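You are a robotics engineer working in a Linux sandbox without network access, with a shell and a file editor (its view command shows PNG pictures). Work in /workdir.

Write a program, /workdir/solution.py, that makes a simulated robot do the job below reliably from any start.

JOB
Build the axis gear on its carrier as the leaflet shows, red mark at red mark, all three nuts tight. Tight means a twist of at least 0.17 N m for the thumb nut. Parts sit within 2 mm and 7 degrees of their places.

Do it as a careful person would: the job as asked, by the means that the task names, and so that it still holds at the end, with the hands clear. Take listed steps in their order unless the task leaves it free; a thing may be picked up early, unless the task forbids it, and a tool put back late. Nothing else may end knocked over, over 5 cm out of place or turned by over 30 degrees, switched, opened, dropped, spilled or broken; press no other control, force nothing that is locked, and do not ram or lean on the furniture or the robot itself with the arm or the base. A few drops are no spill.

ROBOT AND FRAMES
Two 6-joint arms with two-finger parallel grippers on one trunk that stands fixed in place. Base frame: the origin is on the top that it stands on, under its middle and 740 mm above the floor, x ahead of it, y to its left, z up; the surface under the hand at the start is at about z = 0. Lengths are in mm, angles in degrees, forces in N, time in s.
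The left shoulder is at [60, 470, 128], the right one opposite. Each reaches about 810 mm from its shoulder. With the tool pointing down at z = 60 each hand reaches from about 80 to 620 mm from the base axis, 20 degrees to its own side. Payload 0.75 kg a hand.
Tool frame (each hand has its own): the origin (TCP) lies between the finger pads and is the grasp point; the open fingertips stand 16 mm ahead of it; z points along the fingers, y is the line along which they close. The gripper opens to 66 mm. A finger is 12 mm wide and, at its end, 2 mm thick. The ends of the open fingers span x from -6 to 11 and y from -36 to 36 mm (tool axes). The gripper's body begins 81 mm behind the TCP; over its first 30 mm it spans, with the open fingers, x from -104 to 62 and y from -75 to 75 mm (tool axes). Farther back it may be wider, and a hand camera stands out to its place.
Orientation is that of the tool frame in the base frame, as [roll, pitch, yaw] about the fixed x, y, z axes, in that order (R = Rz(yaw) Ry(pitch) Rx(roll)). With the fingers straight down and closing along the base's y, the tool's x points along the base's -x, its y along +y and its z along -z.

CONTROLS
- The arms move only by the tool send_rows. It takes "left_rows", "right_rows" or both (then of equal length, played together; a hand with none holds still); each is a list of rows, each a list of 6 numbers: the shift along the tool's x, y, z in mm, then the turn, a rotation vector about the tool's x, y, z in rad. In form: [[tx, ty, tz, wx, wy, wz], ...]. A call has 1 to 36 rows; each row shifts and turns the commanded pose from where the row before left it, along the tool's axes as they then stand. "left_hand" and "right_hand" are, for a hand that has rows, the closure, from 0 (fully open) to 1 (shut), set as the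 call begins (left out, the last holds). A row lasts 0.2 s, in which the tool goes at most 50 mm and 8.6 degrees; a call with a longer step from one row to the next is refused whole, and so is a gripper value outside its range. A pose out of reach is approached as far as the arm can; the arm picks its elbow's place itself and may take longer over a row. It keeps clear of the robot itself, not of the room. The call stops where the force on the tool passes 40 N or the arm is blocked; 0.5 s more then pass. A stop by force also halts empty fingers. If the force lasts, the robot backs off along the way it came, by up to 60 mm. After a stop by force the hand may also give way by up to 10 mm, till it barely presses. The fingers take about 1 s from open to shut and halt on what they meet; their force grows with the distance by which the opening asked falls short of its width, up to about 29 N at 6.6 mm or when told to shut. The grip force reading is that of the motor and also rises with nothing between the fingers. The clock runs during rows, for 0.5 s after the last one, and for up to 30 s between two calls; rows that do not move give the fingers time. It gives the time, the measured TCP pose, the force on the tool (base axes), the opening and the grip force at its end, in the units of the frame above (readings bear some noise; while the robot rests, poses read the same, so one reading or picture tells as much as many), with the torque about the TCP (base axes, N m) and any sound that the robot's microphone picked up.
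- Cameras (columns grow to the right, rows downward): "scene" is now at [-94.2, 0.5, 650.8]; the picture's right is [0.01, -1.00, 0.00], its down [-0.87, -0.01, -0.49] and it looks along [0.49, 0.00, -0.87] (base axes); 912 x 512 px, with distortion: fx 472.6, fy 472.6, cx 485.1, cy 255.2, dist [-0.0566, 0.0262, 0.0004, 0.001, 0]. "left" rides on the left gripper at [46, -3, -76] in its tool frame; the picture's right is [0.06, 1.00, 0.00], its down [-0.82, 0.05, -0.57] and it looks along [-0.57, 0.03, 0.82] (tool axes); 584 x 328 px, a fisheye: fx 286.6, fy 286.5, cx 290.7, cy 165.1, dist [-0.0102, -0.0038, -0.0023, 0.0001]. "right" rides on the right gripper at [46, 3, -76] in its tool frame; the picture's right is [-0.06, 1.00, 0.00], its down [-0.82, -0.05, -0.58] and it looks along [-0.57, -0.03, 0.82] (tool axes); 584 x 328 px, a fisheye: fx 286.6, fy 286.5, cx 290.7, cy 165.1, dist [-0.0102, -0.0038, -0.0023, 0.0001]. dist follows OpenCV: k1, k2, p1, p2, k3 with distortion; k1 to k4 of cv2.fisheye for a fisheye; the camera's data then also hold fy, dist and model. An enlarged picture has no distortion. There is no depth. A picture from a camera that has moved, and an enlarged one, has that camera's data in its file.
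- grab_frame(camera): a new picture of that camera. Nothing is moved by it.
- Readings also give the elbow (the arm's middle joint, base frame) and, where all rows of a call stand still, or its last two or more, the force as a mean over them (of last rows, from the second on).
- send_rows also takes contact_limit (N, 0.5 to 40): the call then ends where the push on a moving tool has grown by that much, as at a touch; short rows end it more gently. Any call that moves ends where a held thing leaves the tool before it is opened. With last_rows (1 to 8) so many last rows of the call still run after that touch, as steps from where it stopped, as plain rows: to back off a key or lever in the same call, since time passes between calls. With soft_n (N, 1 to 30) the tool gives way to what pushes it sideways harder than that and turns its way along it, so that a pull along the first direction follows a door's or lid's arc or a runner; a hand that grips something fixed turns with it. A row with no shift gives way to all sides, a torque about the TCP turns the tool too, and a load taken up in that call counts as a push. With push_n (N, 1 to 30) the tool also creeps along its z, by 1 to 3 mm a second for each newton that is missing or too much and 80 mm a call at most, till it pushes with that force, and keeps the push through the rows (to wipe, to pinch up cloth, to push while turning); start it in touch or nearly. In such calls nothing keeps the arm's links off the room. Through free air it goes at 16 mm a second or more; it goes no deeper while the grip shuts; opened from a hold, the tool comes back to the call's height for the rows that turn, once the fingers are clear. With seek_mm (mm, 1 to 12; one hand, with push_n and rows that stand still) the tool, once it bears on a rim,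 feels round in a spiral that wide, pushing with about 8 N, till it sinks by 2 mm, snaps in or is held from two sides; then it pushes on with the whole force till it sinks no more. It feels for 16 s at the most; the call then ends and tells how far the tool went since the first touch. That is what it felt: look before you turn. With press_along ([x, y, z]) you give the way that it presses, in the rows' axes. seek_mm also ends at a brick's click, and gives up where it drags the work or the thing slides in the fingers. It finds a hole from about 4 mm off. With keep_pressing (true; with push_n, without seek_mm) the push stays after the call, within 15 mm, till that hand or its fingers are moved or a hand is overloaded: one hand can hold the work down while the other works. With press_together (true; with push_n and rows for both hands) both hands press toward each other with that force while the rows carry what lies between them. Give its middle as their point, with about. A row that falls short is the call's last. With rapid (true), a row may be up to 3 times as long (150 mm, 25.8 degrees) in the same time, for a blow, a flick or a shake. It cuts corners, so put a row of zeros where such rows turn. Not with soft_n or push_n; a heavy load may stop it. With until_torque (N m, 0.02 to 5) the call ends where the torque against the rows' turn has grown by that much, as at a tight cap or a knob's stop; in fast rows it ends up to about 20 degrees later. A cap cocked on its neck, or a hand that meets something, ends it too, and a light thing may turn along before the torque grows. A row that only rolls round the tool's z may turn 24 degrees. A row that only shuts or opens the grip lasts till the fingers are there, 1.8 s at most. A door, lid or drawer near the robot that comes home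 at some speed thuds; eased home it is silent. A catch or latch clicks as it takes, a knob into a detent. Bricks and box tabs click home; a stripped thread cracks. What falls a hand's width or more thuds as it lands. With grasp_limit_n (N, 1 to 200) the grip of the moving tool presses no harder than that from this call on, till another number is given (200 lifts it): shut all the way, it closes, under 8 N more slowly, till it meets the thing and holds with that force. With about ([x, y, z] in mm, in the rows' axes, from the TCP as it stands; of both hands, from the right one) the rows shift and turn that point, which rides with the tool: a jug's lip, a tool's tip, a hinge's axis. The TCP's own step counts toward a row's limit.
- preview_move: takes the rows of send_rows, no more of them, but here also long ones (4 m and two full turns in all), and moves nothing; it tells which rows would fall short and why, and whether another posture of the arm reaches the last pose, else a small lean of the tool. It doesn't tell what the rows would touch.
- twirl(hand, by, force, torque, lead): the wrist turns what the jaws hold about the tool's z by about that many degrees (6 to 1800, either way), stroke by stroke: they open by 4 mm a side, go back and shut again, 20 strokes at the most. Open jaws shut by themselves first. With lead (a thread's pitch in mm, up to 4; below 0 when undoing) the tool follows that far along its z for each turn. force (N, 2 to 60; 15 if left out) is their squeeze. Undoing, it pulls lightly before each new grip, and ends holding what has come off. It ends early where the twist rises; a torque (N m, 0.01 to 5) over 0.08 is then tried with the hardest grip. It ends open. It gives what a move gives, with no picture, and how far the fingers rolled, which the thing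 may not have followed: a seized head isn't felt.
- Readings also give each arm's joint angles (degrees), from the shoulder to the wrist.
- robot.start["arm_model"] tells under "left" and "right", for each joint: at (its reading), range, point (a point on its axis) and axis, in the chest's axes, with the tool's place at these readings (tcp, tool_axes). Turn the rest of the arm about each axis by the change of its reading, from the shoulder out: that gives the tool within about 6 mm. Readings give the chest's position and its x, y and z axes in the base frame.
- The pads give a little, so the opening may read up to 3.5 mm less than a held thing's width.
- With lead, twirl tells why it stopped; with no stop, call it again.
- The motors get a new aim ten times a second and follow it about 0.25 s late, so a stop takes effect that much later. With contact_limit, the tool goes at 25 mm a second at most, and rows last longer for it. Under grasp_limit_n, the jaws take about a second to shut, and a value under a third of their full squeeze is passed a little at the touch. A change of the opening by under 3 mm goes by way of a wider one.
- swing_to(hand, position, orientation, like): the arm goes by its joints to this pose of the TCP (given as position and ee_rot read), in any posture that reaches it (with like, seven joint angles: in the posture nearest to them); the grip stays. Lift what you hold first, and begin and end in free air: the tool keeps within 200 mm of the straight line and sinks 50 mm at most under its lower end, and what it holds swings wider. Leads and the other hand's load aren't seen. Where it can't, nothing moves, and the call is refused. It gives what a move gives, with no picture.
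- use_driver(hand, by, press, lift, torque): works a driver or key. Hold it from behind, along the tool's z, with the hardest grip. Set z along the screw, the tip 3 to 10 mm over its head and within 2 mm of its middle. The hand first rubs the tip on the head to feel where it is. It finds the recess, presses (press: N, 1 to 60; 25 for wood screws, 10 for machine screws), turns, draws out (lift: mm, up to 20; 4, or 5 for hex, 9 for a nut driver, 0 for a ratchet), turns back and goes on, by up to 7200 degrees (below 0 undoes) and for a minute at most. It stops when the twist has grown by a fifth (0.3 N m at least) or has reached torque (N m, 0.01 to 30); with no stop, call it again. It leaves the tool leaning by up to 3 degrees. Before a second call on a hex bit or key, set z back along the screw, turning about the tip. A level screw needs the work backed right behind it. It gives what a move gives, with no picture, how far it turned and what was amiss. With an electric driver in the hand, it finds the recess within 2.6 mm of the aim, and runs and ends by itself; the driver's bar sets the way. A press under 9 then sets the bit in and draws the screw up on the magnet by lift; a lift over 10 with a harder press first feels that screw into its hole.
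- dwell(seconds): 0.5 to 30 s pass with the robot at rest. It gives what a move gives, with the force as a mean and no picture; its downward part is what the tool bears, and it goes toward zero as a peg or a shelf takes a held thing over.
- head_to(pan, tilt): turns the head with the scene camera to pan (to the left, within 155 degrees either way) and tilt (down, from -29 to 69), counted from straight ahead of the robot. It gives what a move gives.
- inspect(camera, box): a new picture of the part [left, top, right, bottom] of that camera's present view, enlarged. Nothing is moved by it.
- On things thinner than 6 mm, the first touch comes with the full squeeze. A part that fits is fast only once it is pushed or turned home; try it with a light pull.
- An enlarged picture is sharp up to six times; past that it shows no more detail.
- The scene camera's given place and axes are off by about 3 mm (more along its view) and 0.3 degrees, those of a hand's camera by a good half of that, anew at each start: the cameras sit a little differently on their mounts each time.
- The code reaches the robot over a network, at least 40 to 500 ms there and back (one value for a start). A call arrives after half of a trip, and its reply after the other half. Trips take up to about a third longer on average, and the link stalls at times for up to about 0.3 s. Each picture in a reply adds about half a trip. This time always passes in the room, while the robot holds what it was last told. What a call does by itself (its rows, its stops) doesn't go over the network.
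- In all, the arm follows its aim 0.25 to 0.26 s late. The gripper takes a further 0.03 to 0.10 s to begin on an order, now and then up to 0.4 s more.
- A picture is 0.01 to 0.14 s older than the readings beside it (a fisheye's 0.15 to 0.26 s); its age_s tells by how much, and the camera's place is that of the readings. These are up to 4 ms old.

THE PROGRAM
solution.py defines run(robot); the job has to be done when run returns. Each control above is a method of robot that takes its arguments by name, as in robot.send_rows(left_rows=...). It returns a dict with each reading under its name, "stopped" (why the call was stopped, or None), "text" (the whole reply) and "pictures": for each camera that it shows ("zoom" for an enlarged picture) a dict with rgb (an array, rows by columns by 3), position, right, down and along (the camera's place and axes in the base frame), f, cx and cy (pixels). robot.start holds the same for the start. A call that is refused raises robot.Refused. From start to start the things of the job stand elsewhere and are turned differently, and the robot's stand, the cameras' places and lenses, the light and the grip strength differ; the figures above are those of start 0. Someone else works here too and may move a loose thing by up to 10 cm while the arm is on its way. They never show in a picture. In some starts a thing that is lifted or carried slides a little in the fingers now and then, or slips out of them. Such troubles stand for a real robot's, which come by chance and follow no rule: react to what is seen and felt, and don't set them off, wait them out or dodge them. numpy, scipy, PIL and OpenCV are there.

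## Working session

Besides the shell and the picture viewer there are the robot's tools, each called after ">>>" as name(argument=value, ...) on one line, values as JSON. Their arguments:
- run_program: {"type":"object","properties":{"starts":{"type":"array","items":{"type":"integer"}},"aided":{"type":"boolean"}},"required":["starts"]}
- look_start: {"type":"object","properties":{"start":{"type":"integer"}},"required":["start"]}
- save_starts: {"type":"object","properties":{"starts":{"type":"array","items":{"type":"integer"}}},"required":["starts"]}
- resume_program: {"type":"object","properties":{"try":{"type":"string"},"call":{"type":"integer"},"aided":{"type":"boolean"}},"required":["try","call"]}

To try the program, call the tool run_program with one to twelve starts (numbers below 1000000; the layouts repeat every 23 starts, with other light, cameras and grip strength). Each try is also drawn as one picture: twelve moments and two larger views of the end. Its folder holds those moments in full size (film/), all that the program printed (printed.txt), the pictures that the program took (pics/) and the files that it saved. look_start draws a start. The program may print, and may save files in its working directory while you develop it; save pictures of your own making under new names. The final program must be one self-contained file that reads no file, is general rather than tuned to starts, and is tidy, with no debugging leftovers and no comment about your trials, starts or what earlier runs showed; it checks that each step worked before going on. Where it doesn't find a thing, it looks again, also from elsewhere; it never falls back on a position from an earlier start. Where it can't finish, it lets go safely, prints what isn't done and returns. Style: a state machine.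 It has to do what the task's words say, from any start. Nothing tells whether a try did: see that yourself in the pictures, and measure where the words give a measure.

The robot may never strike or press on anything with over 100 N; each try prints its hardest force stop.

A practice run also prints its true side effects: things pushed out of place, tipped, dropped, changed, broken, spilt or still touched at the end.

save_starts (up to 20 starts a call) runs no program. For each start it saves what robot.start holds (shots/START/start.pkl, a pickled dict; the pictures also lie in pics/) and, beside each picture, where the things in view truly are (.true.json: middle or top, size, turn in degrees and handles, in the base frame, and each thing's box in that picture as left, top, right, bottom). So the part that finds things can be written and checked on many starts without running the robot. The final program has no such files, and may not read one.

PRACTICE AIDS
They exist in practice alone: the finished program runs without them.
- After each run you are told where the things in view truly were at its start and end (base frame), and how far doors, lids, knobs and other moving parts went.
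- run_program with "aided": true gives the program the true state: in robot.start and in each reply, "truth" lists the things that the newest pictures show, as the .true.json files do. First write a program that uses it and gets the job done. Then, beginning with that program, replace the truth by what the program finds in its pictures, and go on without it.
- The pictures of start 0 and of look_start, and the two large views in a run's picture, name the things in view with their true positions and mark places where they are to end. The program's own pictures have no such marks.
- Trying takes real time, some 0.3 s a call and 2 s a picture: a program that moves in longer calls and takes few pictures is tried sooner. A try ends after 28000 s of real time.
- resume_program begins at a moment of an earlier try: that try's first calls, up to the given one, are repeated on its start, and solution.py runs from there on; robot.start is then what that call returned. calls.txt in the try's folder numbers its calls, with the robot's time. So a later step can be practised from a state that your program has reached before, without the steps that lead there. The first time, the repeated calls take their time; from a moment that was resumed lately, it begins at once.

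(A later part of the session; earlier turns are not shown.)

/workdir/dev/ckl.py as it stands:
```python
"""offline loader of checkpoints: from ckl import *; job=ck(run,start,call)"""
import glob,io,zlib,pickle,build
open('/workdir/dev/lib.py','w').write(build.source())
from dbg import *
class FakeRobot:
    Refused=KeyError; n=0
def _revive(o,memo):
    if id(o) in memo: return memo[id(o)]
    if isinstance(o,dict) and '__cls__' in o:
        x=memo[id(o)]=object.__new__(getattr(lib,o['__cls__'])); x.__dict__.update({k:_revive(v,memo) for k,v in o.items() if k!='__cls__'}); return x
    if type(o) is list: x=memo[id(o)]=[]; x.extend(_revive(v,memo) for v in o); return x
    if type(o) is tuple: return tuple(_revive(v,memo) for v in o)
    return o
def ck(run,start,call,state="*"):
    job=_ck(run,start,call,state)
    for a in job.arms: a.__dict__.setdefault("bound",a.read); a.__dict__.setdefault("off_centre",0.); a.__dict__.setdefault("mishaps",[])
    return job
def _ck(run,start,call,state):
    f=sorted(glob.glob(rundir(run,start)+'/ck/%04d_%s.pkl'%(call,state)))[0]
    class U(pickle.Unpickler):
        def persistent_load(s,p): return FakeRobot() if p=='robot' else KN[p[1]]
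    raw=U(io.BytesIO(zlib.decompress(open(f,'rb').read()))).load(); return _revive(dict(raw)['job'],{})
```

```bash
cd /workdir; ls dev | head -200; wc -l dev/src/*.py
```

```text
__pycache__
build.py
bundle.py
ckl.py
core.py
dbg.py
ed.py
final_a.py
hand_25.pkl
hand_27.pkl
kin.py
lib.py
m0.py
mk.py
probe.py
room0.pkl
room1.pkl
room10.pkl
room11.pkl
room2.pkl
room3.pkl
room4.pkl
room5.pkl
room6.pkl
room7.pkl
room8.pkl
room9.pkl
sm.py
src_017
src_019
src_021
src_026
src_028
src_031
src_032
t1.py
t10.py
t11.py
t12.py
t13.py
t14.py
t15.py
t16.py
t17.py
t18.py
t19.py
t2.py
t20.py
t21.py
t22.py
t23.py
t3.py
t30.py
t31.py
t32.py
t33.py
t34.py
t35.py
t36.py
t4.py
t40.py
t41.py
t42.py
t43.py
t44.py
t45.py
t46.py
t47.py
t48.py
t49.py
t5.py
t50.py
t51.py
t52.py
t53.py
t54.py
t55.py
t56.py
t57.py
t58.py
t59.py
t6.py
t60.py
t61.py
t62.py
t63.py
t64.py
t65.py
t66.py
t67.py
t68.py
t69.py
t7.py
t70.py
t71.py
t72.py
t73.py
t74.py
t75.py
t76.py
t77.py
t78.py
t79.py
t8.py
t80.py
t81.py
t82.py
t83.py
t84.py
t85.py
t9.py
tmp.py
tr.sh
view.py
x_dev.py
x_exp1.py
x_exp10.py
x_exp11.py
x_exp12.py
x_exp2.py
x_exp3.py
x_exp4.py
x_exp5.py
x_exp6.py
x_exp7.py
x_exp8.py
x_exp9.py
x_fr.py
x_log.py
x_parts.py
x_probe.py
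x_survey.pywc: 'dev/src/*.py': No such file or directory
```

```bash
cd /workdir; ls; ls src; wc -l src/*.py; cat dev/build.py; ls runs | tail -30; cat dev/t67.py
```

```text
dev
pics
runs
shots
solution.py
src
start0
a_geometry.py
b_shapes.py
c_parts.py
d_pictures.py
e_room.py
f_arm.py
g_plan.py
h_job.py
   98 src/a_geometry.py
  122 src/b_shapes.py
  217 src/c_parts.py
  205 src/d_pictures.py
  341 src/e_room.py
  283 src/f_arm.py
  273 src/g_plan.py
  520 src/h_job.py
 2059 total
import glob,sys
def source(): return '\n\n'.join(open(f).read() for f in sorted(glob.glob('/workdir/src/*.py')))
if __name__=='__main__':
    s=source(); open('/workdir/dev/lib.py','w').write(s)
    for f in sys.argv[1:]: s+='\n\n'+open('/workdir/dev/'+f).read()
    open('/workdir/solution.py','w').write(s); compile(s,'s','exec'); print(len(s.splitlines()),'lines')
032_start183
033_start200
033_start201
033_start202
033_start203
033_start204
033_start205
033_start206
033_start207
034_start200
034_start201
034_start202
034_start203
034_start204
034_start207
035_start200
035_start201
035_start202
035_start203
035_start204
035_start205
035_start206
035_start207
036_start200
036_start201
036_start202
036_start203
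036_start205
036_start206
036_start207
from ckl import *
import sys,time
for a in sys.argv[1:]:
  for d in sorted(glob.glob('/workdir/runs/%03d_start*'%int(a))):
    st=int(d.split('start')[-1]); L=log(int(a),st); V=[vw(l) for l in L[:13]]
    for v in V: v.covered[:]=0
    room=Room(); t=time.time(); S=Survey(room,V[0],V[1:]); f=S.find_parts([k for k,_ in STEPS]); S.find_strangers()
    print(a,st,'%.0fs'%(time.time()-t),'n',len(room.loose),' | '.join('%s %.0f %.0f s%.2f'%(t.kind.name,*t.place[:2],t.score) for t in room.loose if t.kind in FALLEN or t.score<.6),'|| rest',' '.join('%s %.0f %.0f %.2f'%(t.kind.name,*t.place[:2],t.score) for t in sorted(f,key=lambda t:-t.score) if not any(map(t.clashes,room.loose)))[:200],flush=True)
```

```bash
cd /workdir; cat src/h_job.py
```

```text
# ---------------------------------------------------------------- the job

PATIENCE = 10

# How far from its seat a part may be measured: aside, in height and in turn.
PLAY = {RING: (2, 3, 1.3), GOLD_CAM: (2, 3, 20), BLACK_CAM: (2, 3, 20), BLUE_DISC: (2, 2.5, 3), RED_DISC: (2, 2.5, 3),
        SLEEVE: (2, 3, 180), PIN: (3, 5, 180), COVER: (2, 2.5, 6.5), NUT: (2, 1.5, 180)}
LEAD, STROKE = 1.25, 155.0
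SNUG, TIGHT = 0.12, 0.17
NUT_GRIP_Z = NUT_Z + NUT.height - 8 + TIP
LOOKOUTS = level(grid(210, 490, 145) + [310, 0])


def viewpoint(place, distance, yaw, lean):
    """A tool pose from which the hand camera looks at the place."""
    return nudge(tool_pose(place, yaw, lean), [0.5 * distance, 0, -0.866 * distance, 0, 0, 0])


def parking(arm):
    return tool_pose(arm.shoulder + heading(5 * arm.sign) * 300 + UP * 85, 5 * arm.sign)


class Job:
    """The state machine. Each state is a method that returns the next one.

    While a part is in the hand, held is its pose in the tool frame. Seen is the base's pose as the arm at work sees it.
    """

    def __init__(self, robot):
        self.robot, self.room = robot, Room()
        self.arms = [Arm(robot, side) for side in SHOULDERS]
        self.steps, self.shortfalls = list(STEPS), []
        self.plan = self.held = self.seen = None
        self.at_seat, self.troubles, self.rise = False, 0, 0.0
        self.strokes, self.thread, self.twists, self.idle_twists = 0, 0.0, [], [0.09]

    def run(self, state):
        """Goes from state to state; a trouble leads to recover, and too many in one step to let_go."""
        while state:
            try:
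                state = state()
            except (Trouble, self.robot.Refused) as trouble:
                print('trouble:', trouble)
                self.troubles += 1
                state = self.recover if self.troubles < PATIENCE + 4 else self.let_go if state != self.let_go else None

    @property
    def arm(self):
        return self.plan.arm

    @property
    def kind(self):
        return self.plan.part.kind

    @property
    def last_place(self):
        return (self.plan.part if self.plan else self.room.base).place * [1, 1, 0]

    # moving

    def outside(self, arm):
        """Points on the hand and on what it holds."""
        points = hand_points(round(max(arm.width, JAW * (1 - arm.closure)) + 2))
        if self.held is None or arm is not self.arm:
            return points
        part = self.kind.shape.points
        return np.vstack([points, carry(self.held, part[::len(part) // 150 + 1])])

    def travel(self, arm, goal):
        """Takes the hand up, across and down to the goal. A part is eased off its place first."""
        arm.bound, arm.parked = goal, False
        loaded = self.held is not None and arm is self.arm
        here, points, posts = arm.pose_at(arm.aim), self.outside(arm), self.room.posts(self.plan.part if loaded else None)
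        ease = (45 if norm(here[:2, 3] - self.room.base.place[:2]) < 90 else 12) * loaded + 20 * (not arm.on_track)
        starts = [reachable_height(arm, here, here[2, 3] + ease)]
        if loaded and self.kind in FLAT:
            starts.append(clear_of_turret(arm, starts[0], carry(self.held, self.kind.shape.points), points, posts))
        poses = route(arm, starts[-1], goal, points, posts)
        first = arm.path(starts, 8.0) if ease else []
        if not arm.on_track:
            arm.go(first or [arm.aim])
            arm.regain_track()
            first = []
        heavy = loaded and self.kind is RING
        arm.forget(20.0 if heavy else DOUBT)
        arm.go(first + arm.path(poses, 35.0 if heavy else 50.0 if loaded else 70.0, *first[-1:]))

    def park(self, but=None):
        for arm in self.arms:
            if arm is not but and not arm.parked:
                self.travel(arm, parking(arm))
                arm.parked = True

    def settle(self, goal, rise, point, tolerance):
        """Comes down on the goal, and again till the tool's point stops within the tolerance of it or meets something."""
        arm = self.arm
        for _ in range(3):
            arm.go(arm.swoop(goal, rise, max(8.0, rise / 5)))
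            shift = arm.miss(point)
            if shift[2] > 2 and arm.push > 12:
                break
            arm.mend()
            if norm(shift) < tolerance:
                break

    def wind(self, roll, **limit):
        """Turns the nut up to that roll of the wrist, following the thread. Gives the twist beyond the wrist's friction."""
        arm = self.arm
        sink = LEAD * (roll - arm.roll) / 360
        path = [arm.aim] * 3 * (arm.closure < 1) + arm.stroke(roll, sink)
        arm.open_to(0)
        self.thread = max(0.0, self.thread - sink)
        if not arm.follow(path, dragging=False, **limit):
            return SNUG
        if arm.width < self.plan.grip.width / 2:
            raise Trouble('the thumb nut is not between the fingers')
        return arm.twist - np.median(self.idle_twists)

    def rolled_aside(self):
        """Whether the hand has rolled round the knob, as it does once that stands fast."""
        return norm(self.arm.miss(PIVOT)[:2]) > 4.5

    def take_new_grip(self):
        """Opens the hand and rolls it back, hopping over the cover's hub."""
        arm, pivot = self.arm, carry(self.seen, np.r_[self.steps[0][1][:2], NUT_GRIP_Z + self.thread])
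        self.strokes += 1
        if self.strokes > 18:
            raise Trouble('the thumb nut does not come tight')
        arm.open_to(32)
        if not arm.on_track:
            arm.go([arm.aim] + arm.path([raised(arm.pose_at(arm.aim), 16)], 8.0))
            arm.regain_track()
        for attempt in range(4):
            arm.go([arm.aim] + arm.hop(pivot, -STROKE), dragging=False)
            miss = arm.miss(PIVOT)
            if miss[2] < 6 or attempt:
                arm.mend()
            if norm(miss[:2]) < 2.8 and -4 < miss[2] < 3:
                break

    # measuring

    def seat(self):
        """The pose of the present step's seat; the pins' seats go with the ring."""
        kind, place = self.steps[0]
        if kind is PIN:
            return self.room.built[0].T @ frame(place - UP * SEAT_Z)
        return self.room.base.T @ frame(place)

    def on_its_stud(self, part):
        return part.kind is NUT and norm(part.place[:2] - self.seat()[:2, 3]) < 3

    def way_in(self):
        """The tool's poses that lead to the grip; it comes down on the first."""
        return [self.plan.part.T @ self.plan.taking @ T for T in self.plan.grip.way_in]

    def assembly_bodies(self):
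        return [(shape, self.seen @ pose) for shape, pose in self.room.assembly()]

    def measure_assembly(self, view, T):
        """Finds the assembly in a view that also shows the part at T."""
        fit = Fit([view], self.room.assembly(), self.seen, [2, 2, 1.5, 0.4, 0.4, 1], [(self.kind.shape, T)], (2, 1, 0.5, 0.25))
        self.seen = fit.T

    def find(self):
        """Measures the loose part with the hand camera. Tells whether it is there."""
        part, kind = self.plan.part, self.kind
        view = self.arm.look(part.middle, max(kind.radius, kind.height / 2) + 14)
        if kind in SHINY_RODS:
            view.colours = close_colours(view)
            T = streak(view, kind, part.T)
            if T is not None:
                part.T = T
                return True
        shifts = np.vstack([spots(10, 0.8) + UP * z for z in (-3, 0, 3, 7, 10)[:3 + 2 * (part.place[2] > 2)]])
        poses = spun(part.T, (0, -4, 4, -8, 8) if kind.period else [0])
        screens = self.room.screens(part.place, 60, part)
        fit = best_fit(view, kind, poses, shifts, [3, 3, 2, 0.2, 0.2, 6], screens)
        if kind.part in FLAT:
            aslant = Fit([view], kind.body, fit.T, [4, 4, 4, 8, 8, 6], screens, (3, 1.5, 0.7, 0.3, 0.2))
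            fit = aslant if aslant.share > fit.share + 0.08 else fit
        if fit.share > 0.3:
            part.T = fit.T if lean_of(fit.T) > 3 else upright(fit.T)
        if self.on_its_stud(part):
            self.measure_assembly(view, part.T)
            self.thread = (inv(self.seen) @ part.T)[2, 3] - NUT_Z
        return fit.share > 0.3

    def study(self, others):
        """Measures the held part, which may have slid between the pads. Gives the view if the part is seen."""
        arm, kind = self.arm, self.kind
        T = arm.pose @ self.held
        view = arm.look(carry(T, UP * kind.height / 4), max(kind.radius + 12, 52))
        pivot, T = arm.pose @ frame(PAD), arm.pose @ self.held
        poses = [nudge(pivot, [0, 0, 0, roll, pitch, 0]) @ inv(pivot) @ T for pitch in sorted(range(-15, 16, 3), key=abs)
                 for roll in ((0, -2, 2, -4, 4) if kind is RING else [0])]
        slides = np.vstack([spots(12 - 4 * abs(y), 1) + UP * y for y in (-1.5, -0.7, 0, 0.7, 1.5)]) @ arm.pose[:3, [0, 2, 1]].T
        fit = best_fit(view, kind, poses, slides, [2, 2, 2, 3, 3, 4], others, 2.0)
        if fit.share > 0.45:
            arm.off_centre += 0.4 * np.clip(carry(inv(arm.pose) @ fit.T @ self.plan.grip.T, PAD)[1], -2, 2)
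        if fit.share > 0.2:
            self.held = inv(arm.pose) @ fit.T
        return view if fit.share > 0.13 else None

    def take_aim(self):
        """Measures the held part and the assembly in one picture. A pin is aimed by its hole, as the ring may have turned."""
        view = self.study(self.assembly_bodies())
        if view is None:
            raise Trouble(f'the {self.kind.name} is not seen in the hand')
        T = self.arm.pose @ self.held
        self.measure_assembly(view, T)
        if self.kind is PIN:
            seat = self.seen @ inv(self.room.base.T) @ self.seat()
            fit = best_fit(view, HOLE, [seat], spots(3, 1), [1, 1, 0, 0, 0, 0], self.assembly_bodies()[2:] + [(PIN.shape, T)], 8.0)
            if fit.share > 0.45 and fit.count > 18:
                self.seen = fit.T @ inv(seat) @ self.seen

    def over_the_stud(self):
        """Whether the held nut has come down on its stud. If so, thread is how far it has yet to go."""
        self.take_aim()
        off = (inv(self.seen) @ self.arm.pose @ self.held)[:3, 3] - self.steps[0][1]
        self.thread = off[2]
        return norm(off[:2]) < 1.3 and off[2] < STUD_Z - NUT_Z + 0.5

    def tool_for(self, height, aside=MIDDLE):
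        """The tool's pose that holds the part over its seat, with its underside at that height."""
        goal = inv(self.room.base.T) @ self.plan.goal
        goal[2, 3] = height
        T = frame(aside) @ self.seen @ goal
        if not self.kind.period:
            T = T @ frame(yaw=yaw_of(self.plan.grip.T @ self.held))
        return T @ inv(self.held)

    def find_at_seat(self):
        """A list with the pose of the part that was let go on or over its seat; empty if it is not seen there."""
        kind, base = self.kind, self.room.base.T
        view = self.arm.look(carry(self.plan.goal, UP * kind.height), max(kind.radius + 12, 52))
        seat = inv(base) @ self.plan.goal
        self.measure_assembly(view, self.seen @ seat)
        shifts = np.vstack([spots(3, 1) + UP * z for z in range(int(ENTRY[kind] - seat[2, 3]) + 3)])
        poses = spun(self.seen @ seat, (0, -3, 3, -6, 6, -10, 10) if kind.period else [0])
        fit = best_fit(view, kind, poses, shifts, [1, 1, 2, 1, 1, 4], self.assembly_bodies())
        T = fit.T
        if kind is RING:
            marked, plainness = turned_to_mark([view], T)
            T = marked if plainness > 0.3 else T
        return [base @ inv(self.seen) @ T] if fit.share > 0.42 else []

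    def sits_well(self, T):
        off = np.abs(step_between(self.plan.goal, T))
        return (np.array([norm(off[:2]), off[2], off[5]]) < PLAY[self.kind]).all()

    # states

    def begin(self):
        """Moves the arms out of sight and turns the head to the table; another way if the base was not seen."""
        for arm in self.arms[::-1]:
            arm.regain_track()
            arm.go(arm.path([parking(arm)], 70.0))
            arm.parked = True
        self.robot.head_to(pan=(0, 8, -8)[self.troubles % 3], tilt=62)
        return self.survey

    def survey(self):
        """Finds the things on the table with the scene camera."""
        self.park()
        self.robot.dwell(seconds=0.5)
        whole = View(self.robot.grab_frame(camera='scene')['pictures']['scene'])
        boxes = [whole.box(place, 0.17 * norm(place - whole.T[:3, 3]), 1.78) for place in Survey.TILES]
        tiles = [View(self.robot.inspect(camera='scene', box=box)['pictures']['zoom']) for box in boxes]
        survey, wanted = Survey(self.room, whole, tiles), [kind for kind, _ in self.steps]
        survey.find_parts(wanted)
        if wanted[0] in FLAT and not self.room.has_loose(wanted[0]):
            survey.find_lodged(wanted[0], self.last_place)
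        survey.find_strangers()
        for arm in self.arms:
            arm.wall = self.room.sides[arm.side]
        return self.calibrate

    def calibrate(self):
        """Shows the base to each hand camera from several sides, to learn where the hand truly is."""
        base = self.room.base
        for arm in [arm for arm in self.arms[::-1] if len(arm.sightings) < 2]:
            self.park(but=arm)
            out = bearing(base.place - arm.shoulder)
            for swing, lean in ((-65, 20), (-5, 5), (10, 28), (40, 10), (80, 25)):
                T = viewpoint(base.place + UP * 30, 135, out + swing * arm.sign, lean)
                if awkwardness(arm, T, JAW, self.room.posts(), 0, 30) < 12:
                    self.travel(arm, T)
                    view = arm.look(base.place + UP * 30, 125)
                    reach = 8 if arm.sightings else 36
                    for _, start in sweep(view, BASE.body, spun(base.T, range(-6, 7, 3)), spots(reach, 2.5), 2.5):
                        fit = Fit([view], BASE.body, start, [9, 9, 9, 5, 5, 5], widths=(4, 3, 2, 1, 0.5, 0.25))
                        if fit.share > 0.4:
                            arm.calibrate(view, fit.T, base.T)
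        return self.search

    def search(self):
        """If the next part is not yet found, looks for it with the hand cameras, first near where a part was last seen."""
        room, kind, last = self.room, self.steps[0][0], self.last_place
        for place in [last, *sorted(LOOKOUTS, key=lambda place: norm(place - last))]:
            if room.has_loose(kind):
                break
            arm = min(self.arms, key=lambda arm: norm(place - arm.shoulder))
            out = bearing(place - arm.shoulder)
            poses = [viewpoint(place, 150, out + swing, lean) for lean in (0, 20, -20) for swing in (0, 60, -60)]
            T = next((T for T in poses if awkwardness(arm, T, JAW, room.posts(), 0, 30) < 8), None)
            if T is not None:
                self.park(but=arm)
                arm.open_to(JAW)
                self.travel(arm, T)
                Glance(room, arm.look(place, 115)).find_part(kind)
        return self.choose

    def choose(self):
        """Plans the next carry. A part that sits badly on the base comes first."""
        if not self.steps or self.troubles >= PATIENCE:
            return self.finish
        room, kind, seat = self.room, self.steps[0][0], self.seat()
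        parts = [thing for thing in room.loose if thing.kind.part is kind]
        parts = [thing for thing in parts if room.on_base(thing)] or parts
        for part in sorted(parts, key=lambda thing: (thing.kind in FALLEN, norm(thing.place - seat[:3, 3]))):
            plan = plan_carry(room, self.arms, part, seat, detour=not self.on_its_stud(part))
            if plan:
                self.plan = plan
                return self.approach
        room.mirages += parts
        self.troubles += 1
        raise Trouble(f'no {kind.name} can be taken')

    def approach(self):
        """Brings the open hand over the part and makes sure that it is there."""
        arm, part, grip, room = self.arm, self.plan.part, self.plan.grip, self.room
        self.park(but=arm)
        self.seen, self.strokes, self.twists = room.base.T, 0, []
        arm.open_to(grip.opening)
        first = self.way_in()[0]
        self.travel(arm, raised(first, free_rise(first, hand_points(grip.opening), room.posts(), grip.depth + 16)))
        if not self.find():
            room.mirages.append(part)
            room.loose.remove(part)
            raise Trouble(f'the {part.kind.name} is not where it was')
        return self.grasp

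    def grasp(self):
        """Shuts the fingers on the part; their opening tells whether they have it."""
        arm, plan = self.arm, self.plan
        grip, part = plan.grip, plan.part
        first, *rest = self.way_in()
        self.settle(first, free_rise(first, hand_points(grip.opening), self.room.posts(), grip.depth + 10), PAD, 2.0)
        if rest:
            arm.go(arm.path(rest, 4.0))
        held = inv(arm.pose) @ part.T @ plan.taking
        held[1, 3] = inv(grip.T)[1, 3]
        arm.grip(0)
        if not -4.5 < arm.width - grip.width < 2:
            raise Trouble(f'the grip missed the {part.kind.name}')
        self.held = held
        return self.set_down if plan.rest else self.screw if self.on_its_stud(part) else self.bring

    def bring(self):
        """Carries the part over its seat and looks whether it is still in the hand."""
        goal = self.tool_for(ENTRY[self.kind])
        self.rise = free_rise(goal, self.outside(self.arm), self.room.posts(self.plan.part), 20)
        self.travel(self.arm, raised(goal, self.rise))
        self.at_seat = True
        self.take_aim()
        return self.insert

    def insert(self):
        """Lowers the part into its seat. Where it meets a rim, it is lifted and tried again a little aside."""
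        arm, kind = self.arm, self.kind
        aside, aimed = MIDDLE, 0
        for attempt in range(10):
            if not aimed:
                self.settle(self.tool_for(ENTRY[kind] + 4), self.rise - 4, self.held[:3, 3], 1.5)
                self.take_aim()
                aside, aimed = MIDDLE, 3
            search = heading(137 * attempt) * 0.55 * np.sqrt(max(0, attempt - 1))
            arm.go(arm.swoop(self.tool_for(ENTRY[kind], aside + search), self.rise, 7.0, beyond=5))
            shift = arm.miss(self.held[:3, 3])
            if kind is NUT and self.over_the_stud():
                return self.screw
            if kind is NUT or shift[2] > 2.5:
                aside, aimed = aside - 0.5 * (aside + shift) * [1, 1, 0], aimed - 1
                continue
            arm.go(arm.path([self.tool_for(LET_GO[kind] + self.plan.grip.early - 1, aside)], 6.0))
            if arm.miss(self.held[:3, 3])[2] < 4:
                return self.release
            aimed = 0
        raise Trouble(f'the {kind.name} does not go in')

    def screw(self):
        """Runs the nut down by strokes of the wrist, the last ones in steps, till the twist rises."""
        arm = self.arm
        self.held, self.at_seat, arm.doubt = None, True, 8.0
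        while True:
            if self.thread > 2:
                twist = self.wind(STROKE, until_torque=SNUG)
            else:
                twist = self.wind(min(STROKE, arm.roll + 45))
            if twist >= SNUG or self.rolled_aside():
                return self.tighten
            self.idle_twists.append(arm.twist)
            if arm.roll > STROKE - 10:
                self.take_new_grip()

    def tighten(self):
        """With a new grip, turns on in short steps till the twist rises, and by one step more, in which the pads slip."""
        self.take_new_grip()
        twists = []
        for roll in np.arange(20, 150, 20) - STROKE:
            twists.append(self.wind(roll))
            if max(twists[:-1], default=0) > SNUG or self.rolled_aside() or not self.arm.on_track:
                break
        if max(twists) < SNUG and not self.rolled_aside():
            return self.screw
        self.twists.append(max(twists))
        rounds = 2 if max(self.twists) > TIGHT + 0.02 else 4
        return self.tighten if len(self.twists) < rounds else self.release

    def release(self):
        """Opens the fingers a little and draws them straight up."""
        arm = self.arm
        arm.grip(self.plan.grip.width + 7)
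        self.held = None
        here = arm.pose_at(arm.aim)
        arm.forget()
        arm.go(arm.path([reachable_height(arm, here, max(125, here[2, 3] + 25))], 22.0))
        return self.check

    def check(self):
        """Measures the part on its seat, from other sides too if need be. One that sits badly is taken again."""
        arm, room, part, goal = self.arm, self.room, self.plan.part, self.plan.goal
        self.at_seat = False
        top, out = carry(goal, UP * self.kind.height), bearing(goal[:3, 3] - arm.shoulder)
        sides = [viewpoint(top, 125, out + swing, 15) for swing in (0, 60, -60)]
        sights = self.find_at_seat()
        for side in sorted(sides, key=lambda T: T[:3, 0] @ arm.pose[:3, 0]):
            if len(sights) < 2 and not any(map(self.sits_well, sights)) and awkwardness(arm, side, JAW, room.posts(), 0, 30) < 20:
                self.travel(arm, side)
                sights += self.find_at_seat()
        if not sights:
            room.loose.remove(part)
            raise Trouble(f'the {part.kind.name} is not on its seat')
        T = sights[-1]
        slack = part.kind is NUT and max(self.twists, default=0) < TIGHT
        if not self.sits_well(T) or (slack and self.troubles < PATIENCE - 3):
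            print(f'trouble: the {part.kind.name}', 'is not tight enough' if self.sits_well(T) else 'sits badly')
            part.T = upright(T)
            self.troubles += 1
            return self.choose
        self.shortfalls += ['a thumb nut is seated, but did not read as tight'] * slack
        part.T = upright(T, goal[2, 3])
        room.loose.remove(part)
        room.built.append(part)
        self.steps.pop(0)
        self.troubles = 0
        for arm in self.arms:
            arm.mishaps = []
        return self.choose

    def set_down(self):
        """Stands the part on the table, for the other hand or for a better grip. A righted flat part must be found anew."""
        arm, plan, room = self.arm, self.plan, self.room
        goal = plan.goal @ plan.grip.T
        rise = free_rise(goal, self.outside(arm), room.posts(plan.part), 22)
        self.travel(arm, raised(goal, rise))
        self.study([])
        if awkwardness(arm, plan.goal @ inv(self.held), plan.grip.opening, room.posts(plan.part), 0, 8) < BRUSHING:
            goal = plan.goal @ inv(self.held)
        arm.go(arm.swoop(goal, rise, 7.0, beyond=1.5))
        self.held = None
        arm.grip(plan.grip.opening)
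        room.loose = [plan.rest if thing is plan.part else thing for thing in room.loose]
        arm.go(arm.path([raised(goal, rise + 6)], 12.0))
        return self.survey if plan.rest.kind in FLAT and self.kind in FALLEN else self.choose

    def recover(self):
        """Gets the hand empty and clear, and finds out how things stand. Fingers that jam on opening are eased."""
        plan, room = self.plan, self.room
        if room.base is None:
            return self.begin
        for arm in self.arms:
            arm.mishaps += [arm.bound] * (not arm.parked)
        if plan is None or not self.steps:
            return self.survey if self.steps else self.finish
        if self.held is not None and plan.arm.width > plan.grip.width / 2:
            self.at_seat = False
            home = Plan(plan.arm, plan.part, plan.grip, plan.taking, plan.part.T @ plan.taking, 0, plan.part)
            way = (0, plan.arm, plan.grip, plan.taking)
            self.plan = plan_relay(room, self.arms, plan.part, self.seat(), [way], plan.part.kind) or home
            return self.set_down
        if self.at_seat:
            return self.release
        self.held = None
        plan.arm.grip(plan.grip.opening)
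        if plan.arm.width < plan.grip.opening - 4:
            plan.arm.grip(plan.arm.width - 4)
        return self.survey

    def let_go(self):
        """The last resort: sets down what is held right where the hand is, and rises."""
        if self.plan:
            arm = self.arm
            if self.held is not None:
                arm.play([[*(arm.read[2, :3] * -5), 0, 0, 0]] * 36, contact_limit=8)
            arm.grip(self.plan.grip.opening)
            arm.play([[*(arm.read[2, :3] * 10), 0, 0, 0]] * 6)

    def finish(self):
        """Takes the hands clear of the work."""
        self.park()


def run(robot):
    job = Job(robot)
    job.run(job.begin)
    undone = job.shortfalls + [kind.name for kind, _ in job.steps]
    print('not done: ' + '; '.join(undone) if undone else 'done: all parts are seated and the nuts are tight')
```

```bash
cd /workdir/dev; cp -r ../src src_037; python build.py; (timeout 500 python t67.py 27 28 > /tmp/t67.txt 2>&1; cat /tmp/t67.txt)
```

```text
2073 lines
27 160 32s n 19  || rest lying black cam 414 567 0.40
27 162 32s n 19  || rest lying black cam 323 -6 0.43 lying black cam 275 -6 0.42
27 164 26s n 19  || rest 
27 166 26s n 19  || rest lying pin 20 381 0.53
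27 168 28s n 19  || rest lying black cam 229 -1 0.51 lying black cam 226 1 0.50 lying black cam 273 -1 0.48 lying black cam 276 1 0.42 lying black cam 303 -2 0.41 lying black cam 303 -2 0.41 lying black cam 194 -2 0.40 lying 
27 170 25s n 19  || rest lying black cam 545 -594 0.45
27 172 25s n 19  || rest 
27 174 33s n 19  || rest lying black cam 277 -9 0.47 lying black cam 325 -9 0.46 lying thumb nut 422 519 0.44 lying black cam 262 -9 0.43 lying thumb nut 419 575 0.42 lying black cam 415 570 0.42
28 160 30s n 19  || rest lying black cam 414 567 0.40
28 168 32s n 19  || rest lying black cam 228 -1 0.51 lying black cam 226 1 0.50 lying black cam 273 -1 0.49 lying black cam 276 1 0.43 lying black cam 194 -2 0.42 lying black cam 303 -2 0.40 lying black cam 303 -2 0.40
28 176 29s n 19  || rest 
28 177 33s n 19 pin 512 81 s0.59 | pin 294 -304 s0.52 || rest lying black cam 540 598 0.45
28 178 29s n 19  || rest lying black cam 560 595 0.41
28 179 28s n 19  || rest lying black cam 281 -1 0.50 lying black cam 273 0 0.48 lying black cam 600 -575 0.44 lying black cam 325 -1 0.44 lying black cam 331 0 0.42 lying black cam 245 -3 0.41 lying black cam 241 -3 0.40
28 180 28s n 19  || rest lying black cam 321 -10 0.48 lying pin 590 -64 0.48 lying black cam 281 -10 0.47 lying black cam 598 -582 0.41
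28 181 26s n 19 pin 350 -328 s0.59 || rest lying pin 153 -471 0.53
```

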